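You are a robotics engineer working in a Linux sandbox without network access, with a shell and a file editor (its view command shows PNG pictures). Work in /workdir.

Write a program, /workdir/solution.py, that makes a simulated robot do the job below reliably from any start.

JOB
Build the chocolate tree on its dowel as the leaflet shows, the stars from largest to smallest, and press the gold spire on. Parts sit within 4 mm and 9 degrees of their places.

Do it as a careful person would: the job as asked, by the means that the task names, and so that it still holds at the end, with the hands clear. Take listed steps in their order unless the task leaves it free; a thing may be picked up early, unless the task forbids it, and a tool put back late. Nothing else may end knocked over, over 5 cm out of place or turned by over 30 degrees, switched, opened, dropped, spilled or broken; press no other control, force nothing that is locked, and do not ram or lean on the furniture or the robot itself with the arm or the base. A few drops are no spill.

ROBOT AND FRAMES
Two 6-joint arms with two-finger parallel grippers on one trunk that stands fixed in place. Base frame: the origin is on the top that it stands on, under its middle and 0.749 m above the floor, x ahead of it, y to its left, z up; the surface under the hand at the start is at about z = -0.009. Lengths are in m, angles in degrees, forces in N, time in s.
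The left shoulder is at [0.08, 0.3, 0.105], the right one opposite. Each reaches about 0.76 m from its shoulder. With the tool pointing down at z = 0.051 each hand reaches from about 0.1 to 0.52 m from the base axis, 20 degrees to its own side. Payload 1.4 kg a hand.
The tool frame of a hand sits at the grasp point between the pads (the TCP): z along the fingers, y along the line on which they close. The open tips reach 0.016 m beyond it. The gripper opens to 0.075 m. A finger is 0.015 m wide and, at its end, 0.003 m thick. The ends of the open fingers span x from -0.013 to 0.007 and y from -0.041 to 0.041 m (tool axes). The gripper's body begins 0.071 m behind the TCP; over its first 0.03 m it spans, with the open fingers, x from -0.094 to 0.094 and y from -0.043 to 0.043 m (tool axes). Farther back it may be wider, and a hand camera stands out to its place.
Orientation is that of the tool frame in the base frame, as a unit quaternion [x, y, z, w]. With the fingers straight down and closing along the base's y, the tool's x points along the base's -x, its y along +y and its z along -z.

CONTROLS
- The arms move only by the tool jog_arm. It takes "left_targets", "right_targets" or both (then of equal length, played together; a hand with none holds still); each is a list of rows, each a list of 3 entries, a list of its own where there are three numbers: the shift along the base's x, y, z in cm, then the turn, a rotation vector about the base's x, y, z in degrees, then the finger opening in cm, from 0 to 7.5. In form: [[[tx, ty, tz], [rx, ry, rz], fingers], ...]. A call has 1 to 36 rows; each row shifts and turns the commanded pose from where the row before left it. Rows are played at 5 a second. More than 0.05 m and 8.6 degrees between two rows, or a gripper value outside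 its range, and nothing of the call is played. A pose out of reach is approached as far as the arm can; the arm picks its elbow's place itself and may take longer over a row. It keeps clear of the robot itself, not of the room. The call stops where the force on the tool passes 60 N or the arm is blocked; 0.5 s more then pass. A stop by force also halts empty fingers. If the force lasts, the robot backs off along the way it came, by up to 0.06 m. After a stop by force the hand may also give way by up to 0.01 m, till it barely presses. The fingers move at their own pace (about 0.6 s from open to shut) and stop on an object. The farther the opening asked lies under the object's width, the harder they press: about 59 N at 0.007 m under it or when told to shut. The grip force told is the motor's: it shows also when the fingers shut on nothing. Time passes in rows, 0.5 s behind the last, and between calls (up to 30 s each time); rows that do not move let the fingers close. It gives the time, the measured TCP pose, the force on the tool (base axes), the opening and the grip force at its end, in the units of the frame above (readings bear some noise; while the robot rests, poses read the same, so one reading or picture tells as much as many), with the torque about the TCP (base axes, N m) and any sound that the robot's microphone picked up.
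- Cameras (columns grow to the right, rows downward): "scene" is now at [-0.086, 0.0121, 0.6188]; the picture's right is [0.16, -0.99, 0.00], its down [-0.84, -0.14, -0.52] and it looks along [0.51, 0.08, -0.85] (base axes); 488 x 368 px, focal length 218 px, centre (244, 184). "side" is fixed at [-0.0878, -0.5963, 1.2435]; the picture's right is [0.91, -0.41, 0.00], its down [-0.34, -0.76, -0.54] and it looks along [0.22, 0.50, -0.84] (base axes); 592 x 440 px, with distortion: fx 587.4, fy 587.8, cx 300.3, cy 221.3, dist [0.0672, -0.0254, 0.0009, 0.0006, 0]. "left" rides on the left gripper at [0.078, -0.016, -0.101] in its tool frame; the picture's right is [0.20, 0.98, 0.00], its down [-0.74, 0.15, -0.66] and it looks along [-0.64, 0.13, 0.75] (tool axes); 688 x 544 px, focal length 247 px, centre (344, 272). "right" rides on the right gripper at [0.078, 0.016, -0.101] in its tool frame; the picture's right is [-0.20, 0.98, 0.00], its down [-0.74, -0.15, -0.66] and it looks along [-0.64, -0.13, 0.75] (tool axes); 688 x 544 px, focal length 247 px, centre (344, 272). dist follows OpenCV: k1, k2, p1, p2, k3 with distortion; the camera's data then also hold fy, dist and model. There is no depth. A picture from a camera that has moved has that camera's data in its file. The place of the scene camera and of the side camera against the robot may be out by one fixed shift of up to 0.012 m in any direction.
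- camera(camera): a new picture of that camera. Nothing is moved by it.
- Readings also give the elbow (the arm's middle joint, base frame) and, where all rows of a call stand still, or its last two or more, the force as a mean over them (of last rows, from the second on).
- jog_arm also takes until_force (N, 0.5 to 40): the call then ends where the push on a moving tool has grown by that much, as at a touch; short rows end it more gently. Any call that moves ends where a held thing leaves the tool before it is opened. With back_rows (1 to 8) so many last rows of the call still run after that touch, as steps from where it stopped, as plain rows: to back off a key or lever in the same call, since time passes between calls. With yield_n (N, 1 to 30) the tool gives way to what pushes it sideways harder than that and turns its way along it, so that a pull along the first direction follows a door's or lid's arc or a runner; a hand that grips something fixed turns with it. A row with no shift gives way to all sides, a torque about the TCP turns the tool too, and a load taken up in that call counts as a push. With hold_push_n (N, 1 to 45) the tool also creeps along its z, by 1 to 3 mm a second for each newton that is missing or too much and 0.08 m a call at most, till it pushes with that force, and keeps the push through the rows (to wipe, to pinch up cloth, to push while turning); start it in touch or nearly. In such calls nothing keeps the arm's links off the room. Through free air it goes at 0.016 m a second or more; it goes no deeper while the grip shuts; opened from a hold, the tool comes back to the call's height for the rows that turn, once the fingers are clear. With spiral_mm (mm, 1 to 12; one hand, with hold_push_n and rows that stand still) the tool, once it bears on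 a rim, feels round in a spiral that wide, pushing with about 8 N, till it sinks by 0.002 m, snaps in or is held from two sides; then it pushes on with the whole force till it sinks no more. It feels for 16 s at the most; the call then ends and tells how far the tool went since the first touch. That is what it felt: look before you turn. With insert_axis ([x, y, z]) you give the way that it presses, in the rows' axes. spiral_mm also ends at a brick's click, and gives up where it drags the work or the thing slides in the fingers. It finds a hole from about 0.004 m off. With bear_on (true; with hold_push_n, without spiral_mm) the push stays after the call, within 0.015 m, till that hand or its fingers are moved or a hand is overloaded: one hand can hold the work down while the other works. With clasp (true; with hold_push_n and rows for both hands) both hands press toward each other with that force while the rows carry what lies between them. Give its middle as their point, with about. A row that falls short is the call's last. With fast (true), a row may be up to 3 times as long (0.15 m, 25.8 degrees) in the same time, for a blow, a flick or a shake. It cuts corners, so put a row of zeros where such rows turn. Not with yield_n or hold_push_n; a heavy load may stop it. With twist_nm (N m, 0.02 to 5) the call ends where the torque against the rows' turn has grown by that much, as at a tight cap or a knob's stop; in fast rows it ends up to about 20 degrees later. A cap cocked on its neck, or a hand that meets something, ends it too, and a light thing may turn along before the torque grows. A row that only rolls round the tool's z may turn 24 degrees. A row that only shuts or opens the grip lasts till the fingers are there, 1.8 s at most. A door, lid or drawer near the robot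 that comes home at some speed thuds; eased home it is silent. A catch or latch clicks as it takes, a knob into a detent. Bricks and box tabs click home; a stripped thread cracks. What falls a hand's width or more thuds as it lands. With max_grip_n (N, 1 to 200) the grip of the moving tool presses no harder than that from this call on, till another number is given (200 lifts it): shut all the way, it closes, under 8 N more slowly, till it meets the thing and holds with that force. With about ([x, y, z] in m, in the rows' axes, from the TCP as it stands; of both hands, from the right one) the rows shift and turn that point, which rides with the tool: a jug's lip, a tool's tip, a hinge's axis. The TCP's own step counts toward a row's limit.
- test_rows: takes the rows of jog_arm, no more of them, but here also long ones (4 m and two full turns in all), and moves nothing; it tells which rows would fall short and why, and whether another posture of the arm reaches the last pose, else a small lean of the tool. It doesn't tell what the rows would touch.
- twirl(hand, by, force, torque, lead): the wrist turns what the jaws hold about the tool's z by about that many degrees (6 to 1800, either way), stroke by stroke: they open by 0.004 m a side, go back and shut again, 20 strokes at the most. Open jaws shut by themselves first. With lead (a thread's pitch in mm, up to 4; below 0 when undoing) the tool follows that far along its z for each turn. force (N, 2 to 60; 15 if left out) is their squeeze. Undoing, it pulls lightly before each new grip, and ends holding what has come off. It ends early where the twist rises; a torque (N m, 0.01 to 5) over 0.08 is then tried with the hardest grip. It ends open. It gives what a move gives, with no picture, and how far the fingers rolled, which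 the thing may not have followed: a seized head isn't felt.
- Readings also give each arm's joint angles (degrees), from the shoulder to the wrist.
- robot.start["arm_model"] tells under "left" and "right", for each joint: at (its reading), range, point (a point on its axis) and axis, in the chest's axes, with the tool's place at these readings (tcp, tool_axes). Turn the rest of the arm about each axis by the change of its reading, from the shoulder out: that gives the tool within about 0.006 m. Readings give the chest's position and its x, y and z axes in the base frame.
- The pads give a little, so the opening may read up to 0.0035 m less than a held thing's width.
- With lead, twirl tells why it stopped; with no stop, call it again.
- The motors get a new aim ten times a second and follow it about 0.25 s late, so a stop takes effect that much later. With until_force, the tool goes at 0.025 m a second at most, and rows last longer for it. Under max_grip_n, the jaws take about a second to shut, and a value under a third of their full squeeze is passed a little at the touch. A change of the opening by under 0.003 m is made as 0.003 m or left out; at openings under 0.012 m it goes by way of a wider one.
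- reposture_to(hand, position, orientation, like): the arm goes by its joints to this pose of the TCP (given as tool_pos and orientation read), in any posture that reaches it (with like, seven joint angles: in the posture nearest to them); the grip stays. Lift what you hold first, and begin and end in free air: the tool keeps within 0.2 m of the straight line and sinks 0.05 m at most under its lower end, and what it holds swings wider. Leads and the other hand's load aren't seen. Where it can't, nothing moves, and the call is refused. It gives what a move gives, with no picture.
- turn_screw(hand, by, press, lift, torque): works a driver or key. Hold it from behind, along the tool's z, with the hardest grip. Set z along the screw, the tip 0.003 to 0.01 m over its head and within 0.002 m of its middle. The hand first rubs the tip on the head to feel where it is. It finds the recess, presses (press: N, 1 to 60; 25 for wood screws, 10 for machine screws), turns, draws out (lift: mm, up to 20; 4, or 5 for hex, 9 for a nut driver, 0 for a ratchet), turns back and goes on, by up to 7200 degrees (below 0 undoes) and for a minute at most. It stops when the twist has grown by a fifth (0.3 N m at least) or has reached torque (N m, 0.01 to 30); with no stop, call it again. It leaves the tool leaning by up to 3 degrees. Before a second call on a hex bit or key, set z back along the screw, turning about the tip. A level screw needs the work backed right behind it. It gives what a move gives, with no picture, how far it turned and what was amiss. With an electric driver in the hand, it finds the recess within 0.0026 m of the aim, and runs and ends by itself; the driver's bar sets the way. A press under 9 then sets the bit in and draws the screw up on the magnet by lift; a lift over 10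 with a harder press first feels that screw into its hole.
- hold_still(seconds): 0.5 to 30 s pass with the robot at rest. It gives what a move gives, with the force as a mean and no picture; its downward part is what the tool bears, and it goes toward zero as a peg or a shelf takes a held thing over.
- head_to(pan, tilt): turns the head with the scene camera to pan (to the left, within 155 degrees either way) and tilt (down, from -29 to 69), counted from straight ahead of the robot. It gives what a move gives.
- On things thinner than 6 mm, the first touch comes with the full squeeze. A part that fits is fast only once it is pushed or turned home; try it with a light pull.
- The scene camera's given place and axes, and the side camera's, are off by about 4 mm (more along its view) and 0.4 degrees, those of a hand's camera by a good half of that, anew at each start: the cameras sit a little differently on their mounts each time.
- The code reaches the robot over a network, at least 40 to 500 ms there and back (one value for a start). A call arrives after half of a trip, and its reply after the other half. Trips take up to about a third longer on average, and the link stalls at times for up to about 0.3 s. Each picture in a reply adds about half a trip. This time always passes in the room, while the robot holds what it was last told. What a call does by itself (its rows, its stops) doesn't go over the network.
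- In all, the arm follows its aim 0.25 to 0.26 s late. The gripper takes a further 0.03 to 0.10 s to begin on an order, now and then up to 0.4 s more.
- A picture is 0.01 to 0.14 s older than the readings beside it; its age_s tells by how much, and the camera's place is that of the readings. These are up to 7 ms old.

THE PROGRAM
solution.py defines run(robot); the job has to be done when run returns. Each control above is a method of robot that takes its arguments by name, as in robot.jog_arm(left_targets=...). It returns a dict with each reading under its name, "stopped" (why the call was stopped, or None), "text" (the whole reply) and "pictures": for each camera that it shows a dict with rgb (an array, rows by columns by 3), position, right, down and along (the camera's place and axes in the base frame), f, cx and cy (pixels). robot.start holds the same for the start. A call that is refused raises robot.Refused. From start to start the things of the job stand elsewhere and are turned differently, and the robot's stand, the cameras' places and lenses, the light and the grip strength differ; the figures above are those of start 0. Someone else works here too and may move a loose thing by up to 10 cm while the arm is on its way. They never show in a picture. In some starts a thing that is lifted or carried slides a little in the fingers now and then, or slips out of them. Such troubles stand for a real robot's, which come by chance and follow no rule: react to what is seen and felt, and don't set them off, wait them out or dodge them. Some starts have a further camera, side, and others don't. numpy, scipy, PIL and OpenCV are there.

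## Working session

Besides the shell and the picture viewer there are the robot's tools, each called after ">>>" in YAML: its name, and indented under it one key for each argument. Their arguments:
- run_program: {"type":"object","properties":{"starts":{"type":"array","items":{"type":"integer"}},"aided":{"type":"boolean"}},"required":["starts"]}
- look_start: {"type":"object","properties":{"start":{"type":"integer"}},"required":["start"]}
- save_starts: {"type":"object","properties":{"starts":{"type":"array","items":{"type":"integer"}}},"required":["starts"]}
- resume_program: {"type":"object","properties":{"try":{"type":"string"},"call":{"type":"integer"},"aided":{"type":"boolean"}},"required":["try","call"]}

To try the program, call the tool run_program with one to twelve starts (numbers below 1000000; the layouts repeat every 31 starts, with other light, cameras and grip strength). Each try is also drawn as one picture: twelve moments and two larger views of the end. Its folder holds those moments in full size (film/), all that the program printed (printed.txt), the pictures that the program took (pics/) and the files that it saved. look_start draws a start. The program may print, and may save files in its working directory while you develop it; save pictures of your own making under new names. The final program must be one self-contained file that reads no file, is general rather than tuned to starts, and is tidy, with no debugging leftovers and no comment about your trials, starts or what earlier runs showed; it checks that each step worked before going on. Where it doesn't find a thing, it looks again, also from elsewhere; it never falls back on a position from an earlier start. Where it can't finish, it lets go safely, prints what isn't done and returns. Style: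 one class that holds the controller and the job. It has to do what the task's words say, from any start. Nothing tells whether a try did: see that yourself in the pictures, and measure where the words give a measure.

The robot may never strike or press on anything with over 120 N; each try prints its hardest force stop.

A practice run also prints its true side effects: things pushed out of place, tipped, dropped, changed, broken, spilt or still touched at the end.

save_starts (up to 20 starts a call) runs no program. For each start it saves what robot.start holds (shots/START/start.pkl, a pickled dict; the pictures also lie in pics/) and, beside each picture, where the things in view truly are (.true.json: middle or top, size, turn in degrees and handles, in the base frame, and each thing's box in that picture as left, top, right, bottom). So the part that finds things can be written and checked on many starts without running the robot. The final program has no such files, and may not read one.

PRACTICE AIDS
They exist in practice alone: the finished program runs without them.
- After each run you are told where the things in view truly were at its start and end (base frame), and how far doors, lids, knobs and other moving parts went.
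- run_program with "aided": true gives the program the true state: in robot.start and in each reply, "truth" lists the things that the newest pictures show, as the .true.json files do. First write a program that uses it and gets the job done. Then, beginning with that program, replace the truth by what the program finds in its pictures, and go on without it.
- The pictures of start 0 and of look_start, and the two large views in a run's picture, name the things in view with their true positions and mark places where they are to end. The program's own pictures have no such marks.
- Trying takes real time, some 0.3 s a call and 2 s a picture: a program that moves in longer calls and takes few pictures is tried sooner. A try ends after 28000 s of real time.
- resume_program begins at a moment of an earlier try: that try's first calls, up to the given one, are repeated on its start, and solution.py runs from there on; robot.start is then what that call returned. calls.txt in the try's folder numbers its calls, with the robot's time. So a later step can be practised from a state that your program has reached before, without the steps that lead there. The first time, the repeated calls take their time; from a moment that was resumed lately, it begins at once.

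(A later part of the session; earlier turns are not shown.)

```bash
cd /workdir; cat src/b_mind.py
```

```text
class ChocolateTree:
    """The controller and the job."""

    CELL = 2 * MM
    GRID = vec(*np.meshgrid(np.arange(-0.06, 0.78, CELL), np.arange(-0.75, 0.75, CELL), indexing="ij"), 0)

    def __init__(self, robot):
        self.robot = robot
        self.rng = np.random.default_rng(1)
        self.state, self.cov = np.zeros(0), np.zeros((0, 0))
        self.table = self.unknowns([7 * MM], -4 * MM)
        self.head_shift = self.unknowns([5 * MM] * 3)
        self.head_mount = self.unknowns([3 * MM, 3 * MM, 5 * MM] + [0.4 * DEG] * 3)
        self.head_drift = self.unknowns([0.5 * MM] * 3 + [0.06 * DEG] * 3)
        self.arms = {name: self.new_arm(name, side) for name, side in (("left", 1), ("right", -1))}
        self.foot, self.leaflet = self.new_thing("foot"), self.new_thing("leaflet")
        self.parts = [self.new_thing(name) for name in ORDER]
        self.things = [self.foot, self.leaflet] + self.parts
        self.stack, self.stray, self.snapped, self.head = [], None, False, None
        self.firmness, self.toppled = FIRM, {"spire"}
        self.stand = [box((-58, 58), (-58, 58), (-20, 50)),
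                      convex([vec(x + dx, y, z) for x, z in ((0, 0), (-0.14, 0.45))
                              for dx in (-0.025, 0.025) for y in (-0.025, 0.025)])]
        self.plates = [box((18, front), (y - 103, y + 103), (-20, top))
                       for y in (-300, 300) for front, top in ((102, 16), (62, 70))]
        self.spots = self.GRID[::10, ::10].reshape(-1, 3)
        self.interest = prospect(self.spots)
        self.territory = [vec(x, y, 0) for x in (0.0, 0.45) for y in (-0.33, 0.33)]
        self.note(robot.start)

    # ------------------------------------------------------------ the filter

    def unknowns(self, sigmas, means=0.0):
        """Adds values to the filter; gives their slots."""
        slots = slice(len(self.state), len(self.state) + len(sigmas))
        self.state = np.r_[self.state, np.zeros(len(sigmas)) + means]
        self.cov = np.pad(self.cov, (0, len(sigmas)))
        self.cov[slots, slots] = np.diag(np.square(sigmas))
        return Record(at=slots, sigmas=np.array(sigmas))

    def new_arm(self, name, side):
        start = self.robot.start
        read = frame(start[name + "_tool_pos"], Rotation.from_quat(start[name + "_orientation"]).as_matrix())
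        q = arm_joints(side, read)
        return Record(
            name=name, side=side, q=q, aim=q, slack=np.zeros(6), opening=MAX_GAP, views=[], snags=[],
            load=None, camera=inverse(read) @ picture_pose(start["pictures"][name]),
            base=self.unknowns([6 * MM, 5 * MM, 4 * MM, 0.3 * DEG, 0.4 * DEG, 0], [8 * MM, 0, 0, 0, -0.8 * DEG, 0]),
            zero=self.unknowns(np.array([1, 0.8, 1.2, 2, 2.5, 3]) * DEG, np.array([0, 0, 0, 1, 0, 0]) * DEG),
            sag=self.unknowns(np.array([0, 0.04, 0.08, 0.2, 0.3, 0.05]) * DEG,
                              np.array([0, 0.04, 0.03, 0.3, -0.4, 0]) * DEG),
            play=self.unknowns(np.full(6, 0.025 * DEG), np.array([0.13, 0.02, 0, 0, 0.04, 0.05]) * DEG),
            drift=self.unknowns(np.array([0.06, 0.05, 0.06, 0.12, 0.12, 0.12]) * DEG),
            mount=self.unknowns([2.8 * MM] * 3 + [0.3 * DEG] * 3))

    def new_thing(self, name):
        """Its holder is None until it is found, then the table, an arm or the foot."""
        return Record(name=name, shape=SHAPES[name], error=self.unknowns(np.zeros(6)), holder=None,
                      rest=np.eye(4), misses=0, sightings=0, droops=0)

    def fade(self, values, kept):
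        """Lets passing errors be drawn anew, but for a share that is kept."""
        self.state[values.at] *= kept
        self.cov[values.at] *= kept
        self.cov[:, values.at] *= kept
        self.cov[values.at, values.at] += np.diag(values.sigmas ** 2 * (1 - kept ** 2))

    def loosen(self, thing, sigmas):
        self.cov[thing.error.at, thing.error.at] += np.diag(np.square(sigmas))

    def assign(self, thing, holder, rest, sigmas):
        """Starts a thing afresh at a pose in its holder's frame."""
        thing.holder, thing.rest, thing.misses = holder, rest, 0
        self.fade(thing.error, 0)
        self.loosen(thing, sigmas)

    def linearise(self, pose_of):
        """A pose that depends on the state, and how its own step changes with the state."""
        poses = pose_of(self.state + np.vstack([0 * self.state, 1e-6 * np.eye(len(self.state))]))
        return poses[0], to_step(inverse(poses[0]) @ poses[1:]).T / 1e-6

    def absorb(self, slopes, info, pull, floor):
        """The Kalman update for a measured step, given in information form."""
        cross = self.cov @ slopes.T
        gain = cross @ np.linalg.inv(np.eye(6) + info @ (slopes @ cross + floor))
        self.state += gain @ pull
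        self.cov -= gain @ info @ cross.T
        self.cov = (self.cov + self.cov.T) / 2

    # ------------------------------------------------------------ where things truly are

    def mounting(self, arm, state):
        return frame(arm_base(arm.side)) @ to_pose(state[..., arm.base.at]) @ frame(-arm_base(arm.side))

    def joint_errors(self, arm, q, state):
        return (state[..., arm.zero.at] + state[..., arm.sag.at] * weight_torques(arm.side, q)
                - state[..., arm.play.at] * arm.slack + state[..., arm.drift.at])

    def tool(self, arm, state=None, q=None):
        """The true pose of a tool, now or at other joint readings."""
        state, q = self.state if state is None else state, arm.q if q is None else q
        return self.mounting(arm, state) @ arm_chain(arm.side, q + self.joint_errors(arm, q, state))[2]

    def solve(self, arm, tool):
        """The joint readings at which a tool truly has a pose."""
        q = arm_joints(arm.side, inverse(self.mounting(arm, self.state)) @ tool)
        return q - self.joint_errors(arm, q - self.state[arm.zero.at], self.state)

    def level(self):
        return self.state[self.table.at][0]

    def held_pose(self, thing, state=None):
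        """The pose of a thing in its holder's frame."""
        error = (self.state if state is None else state)[..., thing.error.at]
        return frame(thing.rest[:3, 3] + error[..., :3], turn(error[..., 3:]) @ thing.rest[:3, :3])

    def pose(self, thing, state=None):
        state = self.state if state is None else state
        if thing.holder is self.table:
            carrier = frame(state[..., self.table.at] * UP)
        elif thing.holder is self.foot:
            carrier = self.pose(self.foot, state)
        else:
            carrier = self.tool(thing.holder, state)
        return carrier @ self.held_pose(thing, state)

    def eye(self, view, state):
        if view.arm is None:
            error = state[..., self.head_mount.at] + state[..., self.head_drift.at]
            return frame(state[..., self.head_shift.at]) @ view.pose @ to_pose(error)
        return self.tool(view.arm, state) @ view.arm.camera @ to_pose(state[..., view.arm.mount.at])

    def known(self):
        return [thing for thing in self.things if thing.holder is not None]

    def loose(self):
        return [part for part in self.parts if part.holder is self.table]

    def link_balls(self, arm, q):
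        """Balls that fill an arm from its base to its wrist, and their radii."""
        points = arm_chain(arm.side, q + self.state[arm.zero.at])[0]
        stations = np.r_[0, np.linspace(1, 2, 7), np.linspace(2, 3, 7)[1:], 3.5, 4]
        blend = np.maximum(0, 1 - abs(stations[:, None] - np.arange(6)))
        radii = np.array([52, 48, 42, 42, 42, 42, 48, 52, 50, 42, 40, 40, 42, 45, 42, 40]) * MM
        return apply(self.mounting(arm, self.state), blend @ points), radii

    # ------------------------------------------------------------ seeing

    def note(self, reply):
        self.reply = reply
        self.snapped |= "heard: snap" in reply["text"]
        for name, arm in self.arms.items():
            axes = Rotation.from_quat(reply[name + "_orientation"]).as_matrix()
            self.follow(arm, frame(reply[name + "_tool_pos"], axes))
            arm.gap = reply[name + "_finger_gap"]

    def follow(self, arm, read):
        q = arm_joints(arm.side, read)
        way = norm(q - arm.q)
        if way > 0.3 * DEG:
            self.fade(arm.drift, 0.9 * np.exp(-way / (30 * DEG)))
        arm.slack = np.clip(arm.slack + (q - arm.q) / (0.2 * DEG), -1, 1)
        arm.q = q

    def view_of(self, picture, arm):
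        pose = picture_pose(picture)
        if arm:
            self.follow(arm, pose @ inverse(arm.camera))
        else:
            self.fade(self.head_drift, 0)
        raw = picture["rgb"].astype(np.float32)
        image = cv2.GaussianBlur(raw, (0, 0), 0.7)
        view = Record(arm=arm, pose=pose, image=image, focal=picture["f"], size=np.array(raw.shape[1::-1]),
                      centre=np.array([picture["cx"], picture["cy"]]) - 0.5, fits={},
                      fine_field=edge_field(image, 5), field=edge_field(cv2.GaussianBlur(raw, (0, 0), 1.2), 7))
        if arm:
            uv = np.stack(np.meshgrid(*[np.arange(2, n, 4) for n in view.size]), -1)
            rays = vec(*np.moveaxis((uv - view.centre) / view.focal, -1, 0), 1).reshape(-1, 3)
            camera = arm.camera @ to_pose(self.state[arm.mount.at])
            hand = screened(self.hand(arm).pieces, apply(camera, rays), camera[:3, 3], 2 * MM)
            view.field *= cv2.resize(1 - hand.reshape(uv.shape[:2]).astype(np.float32), view.size)[..., None]
        view.wide_field = cv2.GaussianBlur(view.field, (0, 0), 1.5)
        return view

    @staticmethod
    def hand(arm):
        return gripper(round(arm.gap / MM * 5) / 5)

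    def occlusion(self, view, state, but=None):
        """A test for points in the camera's frame: does the robot or a known thing hide them?"""
        eye = self.eye(view, state)
        solids = [(t.shape.pieces, self.pose(t, state)) for t in self.known() if t is not but]
        solids += [(self.hand(arm).pieces, self.tool(arm, state)) for arm in self.arms.values()]
        solids = [(pieces, inverse(pose) @ eye) for pieces, pose in solids + [(self.stand + self.plates, np.eye(4))]]
        centres, radii = map(np.concatenate, zip(*[self.link_balls(a, a.q) for a in self.arms.values()]))

        def hidden(points):
            hit = passes_within(apply(eye, points), eye[:3, 3], centres, radii).any(1)
            for pieces, local in solids:
                grow = min(2 * norm(local[:3, 3]) / view.focal, 5 * MM)
                hit |= screened(pieces, apply(local, points), local[:3, 3], grow)
            return hit

        return hidden

    def match(self, view, thing, slack=np.zeros(6)):
        """Fits a thing where the filter expects it, with more slack in its pose if so asked."""
        pose, slopes = self.linearise(lambda x: inverse(self.eye(view, x)) @ self.pose(thing, x))
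        own = slopes[:, thing.error.at] * slack
        spread = slopes @ self.cov @ slopes.T + own @ own.T
        hidden = self.occlusion(view, self.state, thing)
        outline = trace(view, thing.shape, pose, hidden)
        if len(outline.uv) < 8:
            return None
        step = sweep(view, outline, pose, spread, self.rng)
        guess = self.state + self.cov @ slopes.T @ np.linalg.solve(spread + 1e-10 * np.eye(6), step)
        fit = fit_outline(view, thing.shape, pose, spread, step, self.occlusion(view, guess, thing))
        if fit:
            fit.slopes, fit.slack, fit.eye = slopes, slack, inverse(pose)[:3, 3]
            fit.doubt = np.sqrt(((outline.slopes @ spread) * outline.slopes).sum(1).mean()) * pose[2, 3] / view.focal
        return fit

    def accept(self, view, thing, fit):
        self.loosen(thing, fit.slack)
        bent = np.repeat([0.05 * MM + 0.06 * norm(fit.step[:3]), 0.03 * DEG + 0.06 * norm(fit.step[3:])], 3)
        # A hand sees its own load at a shallow angle, and misjudges how far away that is.
        depth = np.r_[fit.eye, 0, 0, 0] * 0.01 * (thing.holder is view.arm)
        self.absorb(fit.slopes, fit.info, fit.pull, np.diag(bent ** 2) + np.outer(depth, depth))
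        thing.misses, thing.sightings = 0, thing.sightings + 1
        view.fits[id(thing)] = fit

    def track(self, view, thing):
        """Updates the filter with a thing in a picture, or counts a miss; gives the share that should show."""
        fit = self.match(view, thing)
        if fit is None or fit.doubt > 8 * MM and thing.shape.radius < 25 * MM:
            return 0
        shown = fit.outline.shown
        needed = 0.5 + 2 / len(fit.outline.uv) + min(0.1, 15 * fit.doubt) + 0.1 * (1 - shown)
        good = fit.quality > needed and fit.surprise < 25
        shaky = not good or fit.quality < 0.8 and any(thing is arm.load for arm in self.arms.values())
        if shaky and fit.doubt < 4 * MM and shown > 0.4 and len(fit.outline.uv) > 13:
            loose = self.match(view, thing, self.leeway(thing))
            if loose and loose.quality > max(needed + 0.1, fit.quality + 0.1 * (fit.surprise < 25)):
                fit, good = loose, True
            elif fit.quality < 0.4 and shown > 0.6:
                thing.misses += 1
        if good:
            self.accept(view, thing, fit)
        return shown

    def leeway(self, thing):
        """How far a thing may have shifted unnoticed: on the table, on the dowel or in the fingers."""
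        if thing.holder is self.table:
            return looseness(5 * MM, 6 * DEG, 0, 0)
        if thing.holder is self.foot:
            return looseness(0.3 * MM, 8 * DEG, MM, DEG)
        return np.array([2.5 * MM, 0.5 * MM, 2.5 * MM, 2 * DEG, 6 * DEG, 2 * DEG])

    def calibrate_mount(self, view):
        """Fits the open fingers, which tells how the hand camera sits."""
        arm = view.arm
        pose, slopes = self.linearise(lambda x: inverse(arm.camera @ to_pose(x[..., arm.mount.at])))
        shape = solid(self.hand(arm).edges, [])
        spread = slopes @ self.cov @ slopes.T
        field = edge_field(cv2.GaussianBlur(view.image, (0, 0), 1.0), 7)
        bare = Record(**{**vars(view), "field": field, "wide_field": cv2.GaussianBlur(field, (0, 0), 1.5)})
        fit = fit_outline(view, shape, pose, spread, sweep(bare, trace(view, shape, pose), pose, spread, self.rng))
        if fit and fit.quality > 0.6:
            self.absorb(slopes, fit.info, fit.pull, np.diag([0.4 * MM] * 3 + [0.2 * DEG] * 3) ** 2)

    def study(self, view):
        """Follows every known thing in a picture, those most easily told apart first."""
        eye = self.eye(view, self.state)

        def prominence(thing):
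            way = middle(thing.name, self.pose(thing)) - eye[:3, 3]
            return min(thing.shape.radius, 0.05) / norm(way) * (0.3 + abs(way[2]) / norm(way))

        order = sorted(self.known(), key=prominence, reverse=True)
        if not self.calibrated(view.arm):
            order.sort(key=lambda thing: thing is not self.foot)
        for thing in order:
            if thing is not self.leaflet and prominence(thing) * view.focal > 3:
                self.track(view, thing)
        for part in self.loose():
            doubtful = id(part) in view.fits and view.fits[id(part)].quality < 0.8
            if part.misses > min(part.sightings - 1, 1) or doubtful and self.size_lead(view, part) < -1:
                self.forget(part)
        if any(id(part) in view.fits for part in self.stack):
            self.foot.misses = 0

    def size_lead(self, view, part):
        """How clearly a star fits better at its own size than at the next ones; from 1 on it is plain."""
        if part.name not in STARS:
            return np.inf
        own, slack = part.shape, self.leeway(part)
        fit, rivals = self.match(view, part, slack), []
        for name, (tip, _) in STARS.items():
            if 0 < abs(tip - STARS[part.name][0]) < 10:
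                part.shape = SHAPES[name]
                rivals.append(self.match(view, part, slack))
        part.shape = own
        if not (fit and all(rivals)):
            return 0
        return (fit.quality - max(rival.quality for rival in rivals)) * min(len(fit.outline.uv), 100) / 10

    def suspect(self, place, reach):
        """Draws the search to the table round a place."""
        away = norm((self.spots - place)[:, :2])
        self.interest = np.maximum(self.interest, np.exp(-(away / reach) ** 2) / reach)

    def forget(self, part):
        """Gives a part up as lost, to be looked for around its last place first."""
        self.interest = np.maximum(self.interest, prospect(self.spots) * 0.05)
        place = self.pose(part)[:3, 3]
        self.suspect(place, 0.13)
        if norm((place - self.dowel(0))[:2]) < 20 * MM:
            self.stray = part
        part.holder, part.sightings, part.shape = None, 0, SHAPES[part.name]

    def identify(self, view, place, radius, tint, hidden):
        """The best fitting kind of thing for a patch on the table: its merit, name and pose."""
        light, (glare, red, yellow) = np.median(tint[:, 0]), tint[tint[:, 0].argmax()]
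        likely = {name: 0.45 < radius / (notch * MM) < 2.3 for name, (_, notch) in STARS.items()}
        likely.update(trunk=light < -0.1 and 8 * MM < radius < 38 * MM,
                      ring=radius < 28 * MM and glare > -0.25 and red + yellow < 0.6,
                      spire=radius < 36 * MM and np.percentile(tint[:, 2], 80) > 0.4)
        camera = inverse(self.eye(view, self.state)) @ frame(self.level() * UP)
        kinds = [(name, False) for name in likely if likely[name] and name != "spire"]
        kinds += [(name, True) for name in likely if likely[name] and name in self.toppled - set(STARS)]
        trials = []
        for name, sideways in kinds:
            yaws = np.arange(0, 60, 12) if name in STARS else np.arange(0, 360, 15) if sideways else [0]
            reach = 5 if name == "ring" else 7
            shifts = vec(*np.mgrid[-reach:reach + 1, -reach:reach + 1].reshape(2, -1), 0) * 3 * MM
            for yaw in yaws:
                rest = lying(name, place, yaw * DEG, sideways)
                outline = trace(view, SHAPES[name], camera @ rest, spacing=3.0)
                if len(outline.uv) > 5:
                    uv = pixels(view, apply(camera @ rest, outline.place) + (shifts @ camera[:3, :3].T)[:, None])
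                    score = agreement(view.field, uv, outline.normals) @ outline.weight / outline.weight.sum()
                    trials.append((score.max(), name, moved(rest, shifts[score.argmax()])))
        best = (0, None, None)
        for score, name, rest in sorted(trials, key=lambda trial: -trial[0])[:6]:
            if score < 0.25:
                break
            ways = np.kron(np.eye(2), rest[:3, :3].T) * looseness(2 * MM, 4 * DEG, MM, 0)
            shape, pose, spread = SHAPES[name], camera @ rest, ways @ ways.T
            step = sweep(view, trace(view, shape, pose), pose, spread, self.rng, 600)
            fit = fit_outline(view, shape, pose, spread, step, hidden)
            if fit and fit.outline.shown > 0.6:
                merit = fit.quality - 0.3 * np.average(np.minimum(abs(fit.miss), 1), weights=fit.outline.weight)
                merit -= 0.1 * (name in STARS)
                if merit > best[0]:
                    best = (merit, name, at_rest(name, rest @ to_pose(fit.step)))
        return best

    def discover(self, view):
        """Looks over the table in a picture for the things that aren't known."""
        eye = self.eye(view, self.state)
        cells = apply(inverse(eye), self.GRID + (self.level() + 8 * MM) * UP)
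        uv, far = pixels(view, cells), norm(cells)
        steep = eye[2, 3] / far
        valid = in_picture(view, uv) & (steep > 0.42) & (cells[..., 2] > 0.03) & (far < 4.6 * MM * view.focal)
        hidden = self.occlusion(view, self.state)
        free = valid[::2, ::2].copy()
        free[free] = ~hidden(cells[::2, ::2][free])
        valid &= np.kron(free, np.ones((2, 2), bool))[:len(valid), :valid.shape[1]]
        if valid[::8, ::8].sum() < 20:
            return
        plain = ndimage.minimum_filter(valid, 15) & (far < 1.8 * MM * view.focal) & (steep > 0.55)
        self.interest[plain[::10, ::10].ravel()] *= 0.25
        tint = tint_map(view, uv, valid)
        finds = []
        for (i, j), radius in blobs(tint, valid):
            patch = tint[max(i - 4, 0):i + 5, max(j - 4, 0):j + 5].reshape(-1, 3)
            if prospect(self.GRID[i, j]) > 0:
                finds.append(self.identify(view, self.GRID[i, j], radius * self.CELL, patch, hidden))
        for merit, name, rest in sorted(finds, key=lambda find: -find[0]):
            part = next((t for t in self.parts if t.name == name and t.holder is None), None)
            if merit < 0.35 or part is None or not self.vacant(name, rest):
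                continue
            self.assign(part, self.table, rest, looseness(6 * MM, 8 * DEG * has_yaw(name, rest)))
            fit = self.match(view, part)
            unmistakable = [t.name for t in self.parts if t.name in STARS and t.holder is None] == [name]
            if fit and fit.quality > 0.55 and (unmistakable or merit > 0.5 and self.size_lead(view, part) > 0.3):
                self.accept(view, part, fit)
                self.territory.append(rest[:3, 3])
            else:
                part.holder = None
                self.suspect(rest[:3, 3], 0.03)

    def vacant(self, name, rest):
        """Whether no known part or foot lies where a thing would."""
        return all(norm((middle(name, rest) - middle(t.name, self.pose(t)))[:2])
                   > 0.55 * (SHAPES[name].radius + t.shape.radius)
                   for t in self.known() if t.holder is self.table and t is not self.leaflet)

    def locate(self, view, thing):
        """Searches a whole picture for the foot or the leaflet; if that fails, all stays as it was."""
        eye, old = self.eye(view, self.state), self.held_pose(thing)
        before = self.state.copy(), self.cov.copy(), dict(vars(thing))
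        if thing is self.foot:
            places, turns = self.GRID[30:360:3, 100:-100:3].reshape(-1, 3), np.zeros(1)
            sigmas = looseness(6 * MM, 12 * DEG * (len(self.stack) > 1), 0, 0)
        else:
            places, turns = self.GRID[200::5, ::5].reshape(-1, 3), np.arange(-50, 51, 4) * DEG
            sigmas = looseness(6 * MM, 2 * DEG, 0, 0)
        yaws = (heading_of(places - eye[:3, 3]) - np.pi / 2)[:, None] + turns
        rests = frame(places[:, None], turn(yaws[..., None] * UP)).reshape(-1, 4, 4)
        camera = inverse(eye) @ frame(self.level() * UP)
        scores = rank_poses(view, thing.shape, camera @ rests, vec(0, -0.45, 0.6))
        if thing.holder is not None:
            scores -= 0.2 * (norm(rests[:, :3, 3] - old[:3, 3]) > 0.14)
            rests[:, :3, :3] = old[:3, :3]
        fits = []
        for _ in range(8):
            rest = rests[scores.argmax()]
            scores[norm(rests[:, :3, 3] - rest[:3, 3]) < 20 * MM] = -1
            self.assign(thing, self.table, rest, sigmas)
            fit = self.match(view, thing)
            if fit and fit.outline.shown > 0.3:
                fits.append((fit.quality * (0.7 + 0.3 * fit.outline.shown), rest, fit))
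        merit, rest, fit = max(fits, key=lambda f: f[0], default=(0, None, None))
        if merit > (0.62 if thing is self.foot else 0.55):
            thing.rest = rest
            self.accept(view, thing, fit)
        else:
            self.state, self.cov, fields = before
            vars(thing).update(fields)

    def calibrated(self, arm, limit=0.7 * DEG):
        """Whether the direction of a hand camera is known to within a limit."""
        slopes = self.linearise(lambda x: self.eye(Record(arm=arm), x))[1][3:]
        return np.trace(slopes @ self.cov @ slopes.T) < limit ** 2
```

```bash
cd /workdir; cat src/c_move.py src/d_plan.py; cat dev/res.py dev/y2.py dev/tail.py
```

```text
    def look(self, arm):
        """Takes and studies a picture of a hand camera."""
        view = self.view_of(self.robot.camera(camera=arm.name)["pictures"][arm.name], arm)
        if len(arm.views) < 3 and arm.gap > 60 * MM and arm.load is None:
            self.calibrate_mount(view)
        arm.views.append(arm.q)
        self.study(view)
        if self.foot.misses:
            self.glance(self.foot)
        if len(self.known()) < len(self.things) and self.calibrated(arm, 1.2 * DEG):
            self.discover(view)
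        return view

    def glance(self, thing):
        """Looks for the foot or the leaflet with the head camera; tells whether it is seen."""
        view = self.view_of(self.robot.camera(camera="scene")["pictures"]["scene"], None)
        shown = 1 if thing.holder is None else self.track(view, thing)
        if id(thing) not in view.fits and (shown > 0.5 or thing.misses):
            self.locate(view, thing)
        self.head = view.pose[:3, 3]
        return id(thing) in view.fits

    def overview(self, thing):
        """Turns the head until the foot or the leaflet is seen."""
        for pan, tilt in ((0, 52), (25, 42), (-25, 50), (10, 62), (45, 50), (0, 58)):
            if self.glance(thing):
                return
            self.note(self.robot.head_to(pan=pan, tilt=tilt))
        raise RuntimeError(f"the {thing.name} can't be found")

    # ------------------------------------------------------------ keeping clear

    def other(self, arm):
        return next(a for a in self.arms.values() if a is not arm)

    def balls(self, arm, q, opening, load=None):
        """Balls round an arm's links, hand and load, for a batch of joint readings."""
        local = gripper(round(opening / MM)).balls
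        if load is not None:
            rim = apply(self.held_pose(load), load.shape.edges[::len(load.shape.edges) // 50, :3])
            if not self.well_held(load):
                rim = np.vstack((rim - PADS) @ turn(vec(0, [0, -45, -90], 0) * DEG) + PADS)
            local = np.r_[local, np.c_[rim, np.full(len(rim), 2 * MM)]]
        links, radii = self.link_balls(arm, q)
        return np.concatenate([links, apply(self.tool(arm, q=q), local[:, :3])], -2), np.r_[radii, local[:, 3]]

    def clearance(self, arm, q, opening, load=None, but=(), table=True, far=0.06):
        """The room round an arm at each of a batch of joint readings, up to far."""
        centres, radii = self.balls(arm, q, opening, load)
        body, body_radii = centres[:, :5], radii[:5]
        centres, radii = centres[:, 6:], radii[6:]
        room = np.full(centres.shape[:2], far)
        if table:
            room = np.minimum(room, centres[..., 2] - radii - self.level())
        fence = ConvexHull(np.array(self.territory)[:, :2]).equations
        room = np.minimum(room, 0.15 - (centres[..., :2] @ fence[:, :2].T + fence[:, 2]).max(-1) - radii)
        solids = [(t.shape.pieces, self.pose(t), 12 * MM * (t is self.leaflet)) for t in self.known()
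                  if t is not load and not any(t is b for b in but)]
        for pieces, pose, doubt in solids + [(self.stand, np.eye(4), 6 * MM), (self.plates, np.eye(4), 6 * MM)]:
            local = apply(inverse(pose), centres)
            for piece in pieces:
                near = norm(local - piece.centre) < piece.radius + radii + far
                depth = (local[near] @ piece.planes[:, :3].T + piece.planes[:, 3]).max(-1)
                depth -= doubt + np.broadcast_to(radii, near.shape)[near]
                if pieces is self.plates:
                    # Their place is known only roughly, and a part may lie right beside them.
                    depth = np.maximum(depth, 4 * MM + depth / 8)
                room[near] = np.minimum(room[near], depth)
        own = norm(centres[:, 10:, None] - body[:, None]) - radii[10:, None] - body_radii
        mate = self.other(arm)
        others, other_radii = self.balls(mate, mate.q, mate.opening)
        bulky = other_radii > 8 * MM
        across = np.sqrt(np.maximum((centres ** 2).sum(-1)[..., None] - 2 * centres @ others[bulky].T
                                    + (others[bulky] ** 2).sum(-1), 0)) - radii[:, None] - other_radii[bulky]
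        return np.min([room.min(1), own.min((1, 2)) - 5 * MM, across.min((1, 2)) - 20 * MM], 0)

    def vias(self, arm, ends, wildness, count=200):
        """Random joint readings between two others, raised and drawn in, the nearest to both first."""
        rng = self.rng
        blend = np.clip(rng.uniform(-0.5, 1.5, (count, 1)), 0, 1)
        tools = self.tool(arm, q=ends[0] + blend * (ends[1] - ends[0]))
        inward = (arm_base(arm.side) - tools[:, :3, 3]) * [1, 1, 0]
        places = tools[:, :3, 3] + inward * rng.uniform(-0.3 * wildness, 0.65, (count, 1))
        places[:, 2] = np.minimum(places[:, 2] + rng.uniform(-0.1, 0.3, count), 0.33 + 0.1 * wildness)
        spin, tip = wildness * rng.normal(size=(2, count, 1)) * 0.5
        vias = self.solve(arm, frame(places, turn(spin * UP) @ tools[:, :3, :3] @ turn(tip * vec(0, 1, 0))))
        vias[:, 0] += wildness * rng.normal(size=count) * 0.3
        vias = vias[(joint_room(vias) > 4 * DEG) & (abs(vias[:, 4] - np.pi / 2) < 65 * DEG)]
        return vias[np.argsort(joint_distance(vias[:, None], ends).sum(1))]

    def route(self, arm, goal):
        """Joint readings to pass through on a clear way to a goal, found by growing a tree from each end."""
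        ends = np.array([arm.q, goal])
        spare = self.clearance(arm, ends, arm.opening, arm.load) - 3 * MM

        def clear(q):
            needed = np.minimum((spare + 0.08 * joint_distance(q[:, None], ends)).min(1), margin)
            return self.clearance(arm, q, arm.opening, arm.load, far=margin + 0.03) >= needed

        def advance(a, b):
            """How far a straight way is clear, and whether that is all of it."""
            way = np.linspace(a, b, int(joint_distance(a, b) / (12 * MM)) + 3)
            blocked = np.flatnonzero(~clear(way))
            return (way[max(blocked[0] - 2, 0)], False) if len(blocked) else (b, True)

        def grow(tree, via):
            """Adds a branch towards a via; a tree holds the whole way to each of its nodes."""
            branch = min(tree, key=lambda way: joint_distance(way[-1], via))
            node, there = advance(branch[-1], via)
            tree.append(branch + [node])
            return there

        trees = [[ends[0]]], [[ends[1]]]
        for wildness, margin in ((0.3, 24 * MM), (0.7, 22 * MM), (1, 17 * MM), (1, 13 * MM), (1.3, 10 * MM)):
            margin += 16 * MM * (len(arm.views) < 4)
            vias = np.r_[ends[1:], self.vias(arm, ends, wildness)]
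            for k, via in enumerate(vias[clear(vias)][:50]):
                first, second = trees[::1 if k % 2 == 0 else -1]
                grow(first, via)
                if grow(second, first[-1][-1]):
                    path, stops = trees[0][-1] + trees[1][-1][-2::-1], [0]
                    while stops[-1] < len(path) - 1:
                        stops.append(next(i for i in range(len(path) - 1, 0, -1)
                                          if i == stops[-1] + 1 or advance(path[stops[-1]], path[i])[1]))
                    return np.array(path)[stops[1:]]
        raise self.snag(arm, goal, "has no clear way")

    def admitted(self, arm, tools):
        """Whether the robot, which keeps well clear of its own body, lets the hand have all of some poses."""
        trials = (self.rows(arm, np.linspace(arm.aim, q, 5)[1:]) for q in self.solve(arm, tools))
        replies = (self.robot.test_rows(**{arm.name + "_targets": rows}) for rows in trials)
        return not any("no clear posture" in reply["text"] for reply in replies)

    @staticmethod
    def snag(arm, q, trouble):
        """Notes a posture that couldn't be had, so that plans shun it; gives the error to raise."""
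        arm.snags.append(q)
        return RuntimeError(f"the {arm.name} arm {trouble}")

    # ------------------------------------------------------------ moving

    def rows(self, arm, aims):
        poses = arm_chain(arm.side, np.vstack([arm.aim, aims]))[2]
        shifts = np.diff(poses[:, :3, 3], axis=0) * 100
        turns = turn_vector(poses[1:, :3, :3] @ np.swapaxes(poses[:-1, :3, :3], 1, 2)) / DEG
        return [[s.tolist(), t.tolist(), min(arm.opening * 100, 7.5)] for s, t in zip(shifts, turns)]

    def drive(self, arm, aims, **options):
        """Plays joint aims as rows; raises if the arm is stopped or loses its load."""
        for chunk in np.array_split(aims, (len(aims) - 1) // 36 + 1):
            reply = self.robot.jog_arm(**{arm.name + "_targets": self.rows(arm, chunk)}, **options)
            self.note(reply)
            trouble = reply["stopped"] or ("out of reach" in reply["text"] and "a pose was out of reach")
            arm.aim = arm.q if trouble else chunk[-1]
            if arm.load is not None and (arm.gap < arm.held_gap - 8 * MM or "left the tool" in str(trouble)):
                name = arm.load.name
                self.toppled.add(name)
                self.forget(arm.load)
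                arm.load = None
                raise RuntimeError(f"the {name} slipped out of the fingers")
            if trouble:
                raise self.snag(arm, aims[-1], f"was stopped: {trouble}")

    def paced(self, arm, start, goal, stride):
        """Joint aims from a start to a goal, eased in and out, the tool going a stride a row at most."""
        poses = arm_chain(arm.side, np.linspace(start, goal, 21))[2]
        steps = to_step(inverse(poses[:-1]) @ poses[1:])
        count = int(32 * max(norm(steps[:, :3]).max() / stride, norm(steps[:, 3:]).max() / (8 * DEG))) + 1
        return start + np.outer(eased(count), goal - start)

    def travel(self, arm, tool):
        """Takes a tool to a pose by a clear way."""
        goal = self.solve(arm, tool)
        if joint_room(goal) < DEG:
            raise self.snag(arm, goal, "can't reach a pose")
        stops = np.vstack([arm.aim, self.route(arm, goal)])
        legs = []
        for a, b in zip(stops, stops[1:]):
            room = self.clearance(arm, np.linspace(a, b, 12)[2:-2], arm.opening, arm.load).min()
            legs.append(self.paced(arm, a, b, np.clip(1.3 * room, 15 * MM, 32 * MM if arm.load else 45 * MM)))
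        aims = np.vstack([np.vstack([leg, leg[-1]]) for leg in legs])
        trial = self.rows(arm, aims[::-(len(aims) // 36 + 1)][::-1])
        if "fall short" in self.robot.test_rows(**{arm.name + "_targets": trial})["text"]:
            raise self.snag(arm, goal, "can't follow its way")
        self.drive(arm, aims)

    def glide(self, arm, tool, stride=15 * MM, point=np.zeros(3)):
        """Takes a point of the tool straight to its place at a pose nearby, keeping the lead that the aim has."""
        start = self.tool(arm) @ frame(point)
        step = to_step(inverse(start) @ tool @ frame(point))
        count = int(1.6 * max(norm(step[:3]) / stride, norm(step[3:]) / (5 * DEG))) + 1
        way = self.solve(arm, start @ to_pose(np.outer(eased(count), step)) @ frame(-point))
        if joint_room(way).min() < min(0, joint_room(arm.q)):
            raise self.snag(arm, way[-1], "can't reach a pose")
        aims = way + np.clip(arm.aim - arm.q, -1.5 * DEG, 1.5 * DEG)
        self.drive(arm, np.vstack([aims, aims[-1]]))

    def rise(self, arm, height):
        """Lifts a hand, drawn back first where the robot's body is in the way; gives the pose that it rose from."""
        tool = self.tool(arm)
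        for _ in range(5):
            if self.admitted(arm, moved(tool, np.outer([0.6, 1, 0.3], height * UP))):
                break
            tool = moved(tool, 0.5 * MM * UP - 10 * MM * ahead_of(tool))
            self.glide(arm, tool)
        self.glide(arm, moved(tool, height * UP))
        return tool

    def settle(self, arm, tool, tolerance=0.6 * MM, point=np.zeros(3), tries=5):
        """Corrects the aim by the readings until a point of the tool rests where it should, or is held off."""
        target = apply(tool, point[None])[0]
        for _ in range(tries):
            now = self.tool(arm)
            askew = norm(to_step(inverse(now) @ tool)[3:]) > 0.7 * DEG
            held_off = norm(self.reply[arm.name + "_contact_force"]) > 25
            if held_off or norm(apply(now, point[None])[0] - target) < tolerance and not askew:
                return
            axes = (tool if askew else now)[:3, :3]
            change = self.solve(arm, frame(target - axes @ point, axes)) - arm.q
            self.drive(arm, [arm.aim + 0.75 * change * min(1, 2 * DEG / abs(change).max())])

    def fingers(self, arm, opening, **options):
        arm.opening = min(opening, MAX_GAP)
        self.drive(arm, [arm.aim] * 2, **options)

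    def park(self, arm):
        """Folds an arm back over its own side, away from the tree."""
        headings = arm.side * np.array([15, 35, 55, -5]) * DEG
        tools = frame(arm_base(arm.side) * [1, 1, 0] + 0.2 * bearing(headings) + 0.29 * UP,
                      attitude(headings, 45 * DEG))
        room = self.clearance(arm, self.solve(arm, tools), MAX_GAP, far=20 * MM)
        tool = tools[(np.minimum(norm((tools[:, :3, 3] - self.dowel(0))[:, :2]), 0.25) + 3 * room).argmax()]
        if norm(self.tool(arm)[:3, 3] - tool[:3, 3]) > 30 * MM:
            self.travel(arm, tool)

    def park_both(self):
        for arm in self.arms.values():
            self.park(arm)

    # ------------------------------------------------------------ looking round

    def viewpoints(self, arm, targets, distances, tilts=(-10, 40), count=900):
        """Random clear tool poses whose camera has one of the targets in the open part of its picture."""
        rng = self.rng
        targets = targets[rng.integers(len(targets), size=count)]
        headings = heading_of(targets - arm_base(arm.side)) + rng.normal(size=count) * 40 * DEG
        axes = attitude(headings, rng.uniform(*tilts, count) * DEG) @ arm.camera[:3, :3]
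        rays = vec(rng.uniform(-0.6, 0.6, count), rng.uniform(-0.75, -0.25, count), 1)
        rays *= (rng.uniform(*distances, count) / norm(rays))[:, None]
        tools = frame(targets - (axes @ rays[..., None])[..., 0], axes) @ inverse(arm.camera)
        q = self.solve(arm, tools)
        fine = np.flatnonzero((joint_room(q) > 8 * DEG) & (tools[:, 2, 3] > 0.11))[:250]
        fine = fine[self.clearance(arm, q[fine], arm.opening, arm.load) > 50 * MM] if len(fine) else fine
        return tools[fine], q[fine]

    @staticmethod
    def in_sight(arm, tools, points, farthest):
        """For each tool pose and point, whether the hand camera would see it past the gripper."""
        seen = apply(inverse(tools @ arm.camera), points)
        u, v = np.moveaxis(seen[..., :2] / np.maximum(seen[..., 2:], MM), -1, 0)
        return (abs(u) < 1.25) & (abs(v) < 1) & ((v < -0.2) | (abs(u) > 0.8)) & (norm(seen) < farthest)

    def visit(self, arm, tools, scores):
        """Goes to the best of some poses that can be reached; tells whether there was one."""
< truncated lines 266-364 >
...= np.array([self.solve(arm, moved(tools, offset)) for offset in offsets])
        spare = joint_room(q).min(0)
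        cost = np.where(spare > 3 * DEG, np.maximum(0, 1 - spare / (18 * DEG)) ** 2 * 3, np.inf)
        cost += 0.3 * (q[0, :, 4] - np.pi / 2) ** 2 + 0.1 * q[0, :, 5] ** 2
        cost += sum(2 * np.exp(-(joint_distance(q, snag).min(0) / 0.07) ** 2) for snag in arm.snags)
        fine = np.isfinite(cost)
        if fine.any():
            room = self.clearance(arm, q[[0, -1]][:, fine].reshape(-1, 6), opening, None, but, False, 15 * MM)
            room = room.reshape(2, -1).min(0)
            cost[fine] += np.where(room > least, 3 * (1 - room / (15 * MM)) ** 2, np.inf)
        return cost

    def grips(self, part, pose, hover=HOVER):
        """Every way to take a part that lies at a pose, with its cost."""
        tilts = np.arange(-35, 51, 5) * DEG
        headings, tilts = (a.ravel() for a in np.meshgrid(grip_headings(part.name, pose), tilts))
        tools = self.grip_at(part, pose, 0, headings, tilts)
        helds = inverse(tools) @ pose
        skews = abs(helds[:, 1, 2])
        # Right beside an arm's base, the fingers may have to be spread round its corner.
        openings = {open_width(part.name)} | ({MAX_GAP} if base_distance(pose[:3, 3]) < 0.15 else set())
        ways = []
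        for arm, opening in product(self.arms.values(), openings):
            costs = self.burden(arm, tools, opening, [part], [0 * UP, hover * UP]) + 12 * skews
            costs += (np.minimum(tilts + 15 * DEG, 0) / (20 * DEG)) ** 2 + (opening > min(openings))
            ways += [Record(arm=arm, heading=headings[k], tilt=tilts[k], tool=tools[k], held=helds[k], skew=skews[k],
                            opening=min(opening + 20 * MM * skews[k], MAX_GAP), hover=hover, cost=costs[k], spots=[])
                     for k in np.flatnonzero(np.isfinite(costs))]
        return ways

    def viable(self, way):
        """Whether the robot lets its hand come down to a grip, with a little room to spare."""
        arm, place = way.arm, way.tool[:3, 3]
        if arm.opening != way.opening:
            self.fingers(arm, way.opening)
        spare = 4 * MM * bearing(heading_of(arm_base(np.sign(place[1])) - place))
        return self.admitted(arm, moved(way.tool, np.outer([0.6, 0, 1], way.hover * UP) + spare))

    def lowest(self, part, held):
        """How far down the dowel a part that is held so can be brought."""
        return DOWEL_TOP - 4 * MM if part.name == "spire" else max(self.seat(), DOWEL_TOP - headroom(held))

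    def threading(self, arm, part, held):
        """The cost of threading a part that an arm holds so, and the best headings at the tip and below."""
        tilt, lowest = upright_tilt(held), self.lowest(part, held)
        fall = lowest - self.seat()
        flattest = np.pi if part.name == "spire" else 62 * DEG
        if not -5 * DEG <= tilt <= flattest or fall > (3 * MM if part.name in STARS else 75 * MM):
            return np.inf, 0, 0
        headings, yaw = np.arange(-180, 180, 10) * DEG, self.due_yaw(part.name)
        if yaw is not None:
            headings += heading_of(ahead_of(upright_pose(held, UP, 0.0, yaw)))

        def costs(height, rise):
            return self.burden(arm, upright_pose(held, self.dowel(height), headings), grip_width(part.name),
                               [part, self.foot] + self.stack, [0 * UP, rise * UP], 8 * MM)

        top, way = costs(DOWEL_TOP - 7 * MM, APPROACH + 7 * MM), DOWEL_TOP - lowest
        middle_way, bottom = costs(lowest + way / 3, way / 3), costs(lowest, way / 3)
        ends = np.arange(0, 36, 1 if yaw is None else 6)[:, None]
        twists = np.array([0, -2, 2, -4, 4, -6, 6])[:1 if way < 20 * MM else None]
        total = (top[(ends + twists) % 36] + middle_way[(ends + twists // 2) % 36] / 2 + bottom[ends]) / 2.5
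        total += abs(twists) * 0.3
        end, twist = np.unravel_index(total.argmin(), total.shape)
        comfort = (tilt - (85 if part.name == "spire" else 35) * DEG) / (25 * DEG)
        heading = headings[ends[end, 0]]
        return total.min() + (fall / 0.04) ** 2 + comfort ** 2, heading + twists[twist] * 10 * DEG, heading

    def direct(self, part, pose, known):
        """The ways to take a part from a pose and thread it, cheapest first; known keeps threadings worked out."""
        ways = [way for way in self.grips(part, pose) if way.skew < 0.15]
        for way in ways:
            key = way.arm.name, round(upright_tilt(way.held) / DEG)
            if key not in known:
                known[key] = self.threading(way.arm, part, way.held)[0]
            way.cost += known[key]
        return sorted((way for way in ways if way.cost < np.inf), key=lambda way: way.cost)

    def free_spots(self, part):
        """Places between the things where a part can lie in the open, the roomiest in the middle first."""
        spots = self.spots[(abs(self.spots[:, 1]) < 0.42) & (abs(self.spots[:, 0] - 0.33) < 0.19)]
        room = np.full(len(spots), 0.06 + part.shape.radius)
        for thing in self.known():
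            if thing is not part and thing.holder is self.table:
                local = apply(inverse(self.pose(thing)), spots + (self.level() + 8 * MM) * UP)
                for piece in thing.shape.pieces:
                    room = np.minimum(room, (local @ piece.planes[:, :3].T + piece.planes[:, 3]).max(1))
        room -= max(part.shape.radius, part.shape.height / 2)
        order = np.argsort(0.12 * norm(spots - [0.33, 0, 0]) - room + self.rng.uniform(0, 0.03, len(spots)))
        return spots[order[room[order] > 15 * MM]]

    def relay(self, arm, part, held, spot, known):
        """The cost of putting a held part down on a spot to thread it from there, and the best heading."""
        headings = np.arange(-180, 180, 20) * DEG
        tools = resting_pose(part.name, held, spot + self.level() * UP, headings)
        costs = self.burden(arm, tools, open_width(part.name), [part], [0 * UP, HOVER * UP], 6 * MM)
        order = np.argsort(costs)[:18 if has_yaw(part.name, tools[0] @ held) else 1:2]
        options = [(np.inf, 0)]
        for k in order[np.isfinite(costs[order])]:
            pose = moved(at_rest(part.name, tools[k] @ held), self.level() * UP)
            onward = [way.cost for way in self.direct(part, pose, known)]
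            options.append((costs[k] / 2 + min(onward + [50]), headings[k]))
        return min(options)

    def plan(self, part):
        """How to get a part onto the dowel: a grip, with a spot to put it down first where that helps."""
        known = {}
        best = next(filter(self.viable, self.direct(part, self.pose(part), known)), Record(cost=np.inf))
        if best.cost < DETOUR + 1.5:
            return best
        grips = self.grips(part, self.pose(part))
        if min([way.cost for way in grips], default=np.inf) > 6:
            grips += self.grips(part, self.pose(part), 0.6 * HOVER)
        grips.sort(key=lambda way: way.cost + (way.tilt - 25 * DEG) ** 2)
        grips = list(islice(filter(self.viable, grips), 12))
        for count, spot in enumerate(self.free_spots(part)[:60] if grips else []):
            if count > 10 and best.cost < 20:
                break
            way = grips[min(int(self.rng.exponential(count / 3)), len(grips) - 1)]
            cost = DETOUR + way.cost + self.relay(way.arm, part, way.held, spot, known)[0]
            if cost < best.cost:
                best = Record(**{**vars(way), "cost": cost, "spots": [spot]})
        if best.cost == np.inf:
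            raise RuntimeError(f"no way was found to bring the {part.name} to the dowel")
        return best

    def pressing(self, tip):
        """The arm and heading for a push down on a place: the soft wrist should have a short lever."""
        headings = np.arange(0, 360, 3) * DEG
        tools = pressing_pose(tip, headings)
        ways = []
        for arm in self.arms.values():
            costs = self.burden(arm, tools, 0, self.stack[-1:], [0 * UP, APPROACH * UP], 8 * MM)
            q = self.solve(arm, tools)
            lead = PRESS * press_lead(arm.side, q)
            costs += (norm(lead) / (10 * DEG)) ** 2 + np.maximum(0, DEG - joint_room(q + lead)) / DEG
            costs += np.maximum(0, abs(q[:, 4] - np.pi / 2) - 77 * DEG) / DEG + self.rng.uniform(0, 0.3, len(costs))
            ways.append((costs.min(), arm, headings[costs.argmin()]))
        cost, arm, heading = min(ways, key=lambda way: way[0])
        if cost == np.inf:
            raise RuntimeError("the top of the tree is out of reach")
        return arm, heading
"""res.py RUN CALL [EXP]: a solution that goes on from the state of RUN after CALL."""
import sys,base64,zlib;sys.path.insert(0,'/workdir/dev')
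from replay import *
K=replay(sys.argv[1],int(sys.argv[2])+1)
class P(pickle.Pickler):
    def persistent_id(s,o): return next((n for n,v in SHAPES.items() if v is o),None) if type(o) is Record else None
b=io.BytesIO();P(b).dump({k:v for k,v in vars(K).items() if k not in('robot','reply','spots','stand','plates')})
s=source()+open('/workdir/dev/tail.py').read()+'\n_ST=%r\n'%base64.b64encode(zlib.compress(b.getvalue()))+'''
import base64
class _U(_pk.Unpickler):
    def persistent_load(s,n): return SHAPES[n]
_init=ChocolateTree.__init__
def _new(s,robot):
    robot.start['pictures']={c:robot.r.camera(camera=c)['pictures'][c] for c in ('left','right')};_init(s,robot);new=dict(vars(s));s.__dict__.update(_U(_io.BytesIO(_zl.decompress(base64.b64decode(_ST)))).load())
    for a,b in list(zip(s.things,new['things']))+list(zip(s.arms.values(),new['arms'].values())):
        for k,v in vars(b).items():
            if not hasattr(a,k): setattr(a,k,v)
    s.note(robot.start)
Dev.__init__=_new;Dev.get_bearings=lambda s:None
'''+(open(sys.argv[3]).read() if len(sys.argv)>3 else '')
open('/workdir/solution.py','w').write(s)
Dev.done=lambda s: len(s.stack)>=4 or s.robot.n>400


# ======================================================== development only
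import pickle as _pk, traceback as _tb, time as _time
np.set_printoptions(precision=1, suppress=True, linewidth=200)


class Spy:
    def __init__(s, r):
        s.r, s.start, s.Refused, s.log, s.truth = r, r.start, getattr(r, 'Refused', Exception), [], r.start.get('truth')
        s.n = 0

    def __getattr__(s, name):
        def call(**k):
            s.n += 1
            try:
                r = getattr(s.r, name)(**k)
            except s.Refused as e:
                s.log.append((name, k, {'refused': str(e)})); raise
            s.log.append((name, k, {**r, 'pictures': {c: {a: b for a, b in p.items() if a != 'rgb'} for c, p in r.get('pictures', {}).items()}}))
            if name == 'camera': s.truth = r.get('truth')
            t = r['text']
            if r.get('stopped') or 'heard' in t: say('   !', s.n, r.get('stopped'), [l for l in t.split('\n') if 'heard' in l])
            return r
        return call


_LOG = []
def say(*a): _LOG.append(' '.join(map(str, a)))


def _tname(t):
    n = t['name']
    return 'star %d' % (1 + int(np.argmin([abs(s[0] * 2e-3 - t['size'][0]) for s in STARS.values()]))) if 'star' in n else n.split()[-1]


import io as _io, zlib as _zl
_SNAP = {}
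class _P(_pk.Pickler):
    def persistent_id(s, o): return next((n for n, v in SHAPES.items() if v is o), None) if type(o) is Record else None


class Dev(ChocolateTree):
    def view_of(s, picture, arm):
        b = _io.BytesIO(); _P(b).dump({k: v for k, v in vars(s).items() if k not in ('robot', 'reply', 'spots', 'prospect', 'stand', 'plates') and not callable(v)}); _SNAP[s.robot.n] = b.getvalue()
        return super().view_of(picture, arm)

    def tr(s, th):
        c = middle(th.name, s.pose(th)); C = [t for t in s.robot.truth or [] if _tname(t) == th.name]
        return min(C, key=lambda t: norm(c - t['centre'])) if C else None

    def look(s, arm):
        v = super().look(arm); who = sys._getframe(1).f_code.co_name
        k = 1
        while who in ('confirm_tree', '<listcomp>'): k += 1; who = sys._getframe(k).f_code.co_name
        o = ['  look', s.robot.n, arm.name[0], who, 'fits', len(v.fits), 'known', len(s.known())]
        for th in [a.load for a in s.arms.values() if a.load] + [s.foot] * (who in ('thread', 'leave_on_dowel', 'press') or any(a.load for a in s.arms.values())) + s.stack[-1:] * (who in ('leave_on_dowel', 'press')) + [t for t in [s.target] if t and t.holder is s.table]:
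            f = v.fits.get(id(th)); o += ['|', th.name, 'q%.2f n%d' % (f.quality, len(f.outline.uv)) if f else 'MISS']
            t = s.tr(th)
            if t: o += [(middle(th.name, s.pose(th)) - t['centre']) * 1e3, 'tilt%d' % t['tilt']] + (['yaw%.0f' % wrap(yaw_of(s.pose(th)) / DEG - t['yaw'], 60)] if th.name in STARS else [])
        for a in s.arms.values():
            if a.load and who in ('thread', 'entered'):
                o += ['| off', s.offset(a.load) * 1e3]; t, f = s.tr(a.load), s.tr(s.foot)
                if t and f: o += ['true', (np.subtract(t['centre'], f['centre']) - UP * (a.load.shape.height / 2 + .103)) * 1e3]
        say(*o); return v
    target = None

    def plan(s, part):
        s.target = part; w = super().plan(part)
        say('PLAN', s.robot.n, 't%.0f' % s.reply['clock'], part.name, w.arm.name, 'h%.0f a%.0f cost %.1f' % (w.heading / DEG, w.tilt / DEG, w.cost), 'relay' * len(w.spots), s.pose(part)[:2, 3] * 100); return w

    def grasp(s, arm, part):
        r = super().grasp(arm, part); say('  grasp', s.robot.n, r, '%.1f' % (arm.gap * 1e3), s.reply[arm.name + '_gripper_force']); return r

    def tighten(s, arm, part):
        super().tighten(arm, part); say("  tight", s.robot.n, "%.1f" % (arm.gap * 1e3), s.reply[arm.name + "_gripper_force"], s.firmness)

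    def glance(s, th):
        p = s.held_pose(th)[:2, 3]; r = super().glance(th); say('  glance', s.robot.n, th.name, r, (s.held_pose(th)[:2, 3] - p) * 1e3); return r

    def forget(s, th): say('  FORGET', s.robot.n, th.name); super().forget(th)

    def drive(s, arm, aims, **k):
        try: super().drive(arm, aims, **k)
        finally:
            if sys._getframe(1).f_code.co_name == 'press': say('  press', s.robot.n, s.reply[arm.name + '_contact_force'], s.tool(arm)[:3, 3] * 1e3, (arm.aim - arm.q) / DEG, '%.1f' % (arm.gap * 1e3))


import sys, builtins
def print(*a): say('PRINT', *a); builtins.print(*a)


def run(robot):
    spy = Spy(robot); t0 = _time.process_time()
    try:
        J = Dev(spy); J.run()
    except Exception:
        say(_tb.format_exc()); builtins.print(_tb.format_exc()[-700:])
    finally:
        builtins.print('stack', len(J.stack), 'snapped', J.snapped, 'calls', spy.n, 'pics', sum(l[0] == 'camera' for l in spy.log), 'clock', J.reply['clock'], 'cpu %.0f' % (_time.process_time() - t0))
        _pk.dump((spy.start, spy.log), open('log.pkl', 'wb')); _pk.dump(_SNAP, open('snap.pkl', 'wb')); open('dev.txt', 'w').write('\n'.join(_LOG) + '\n')
```

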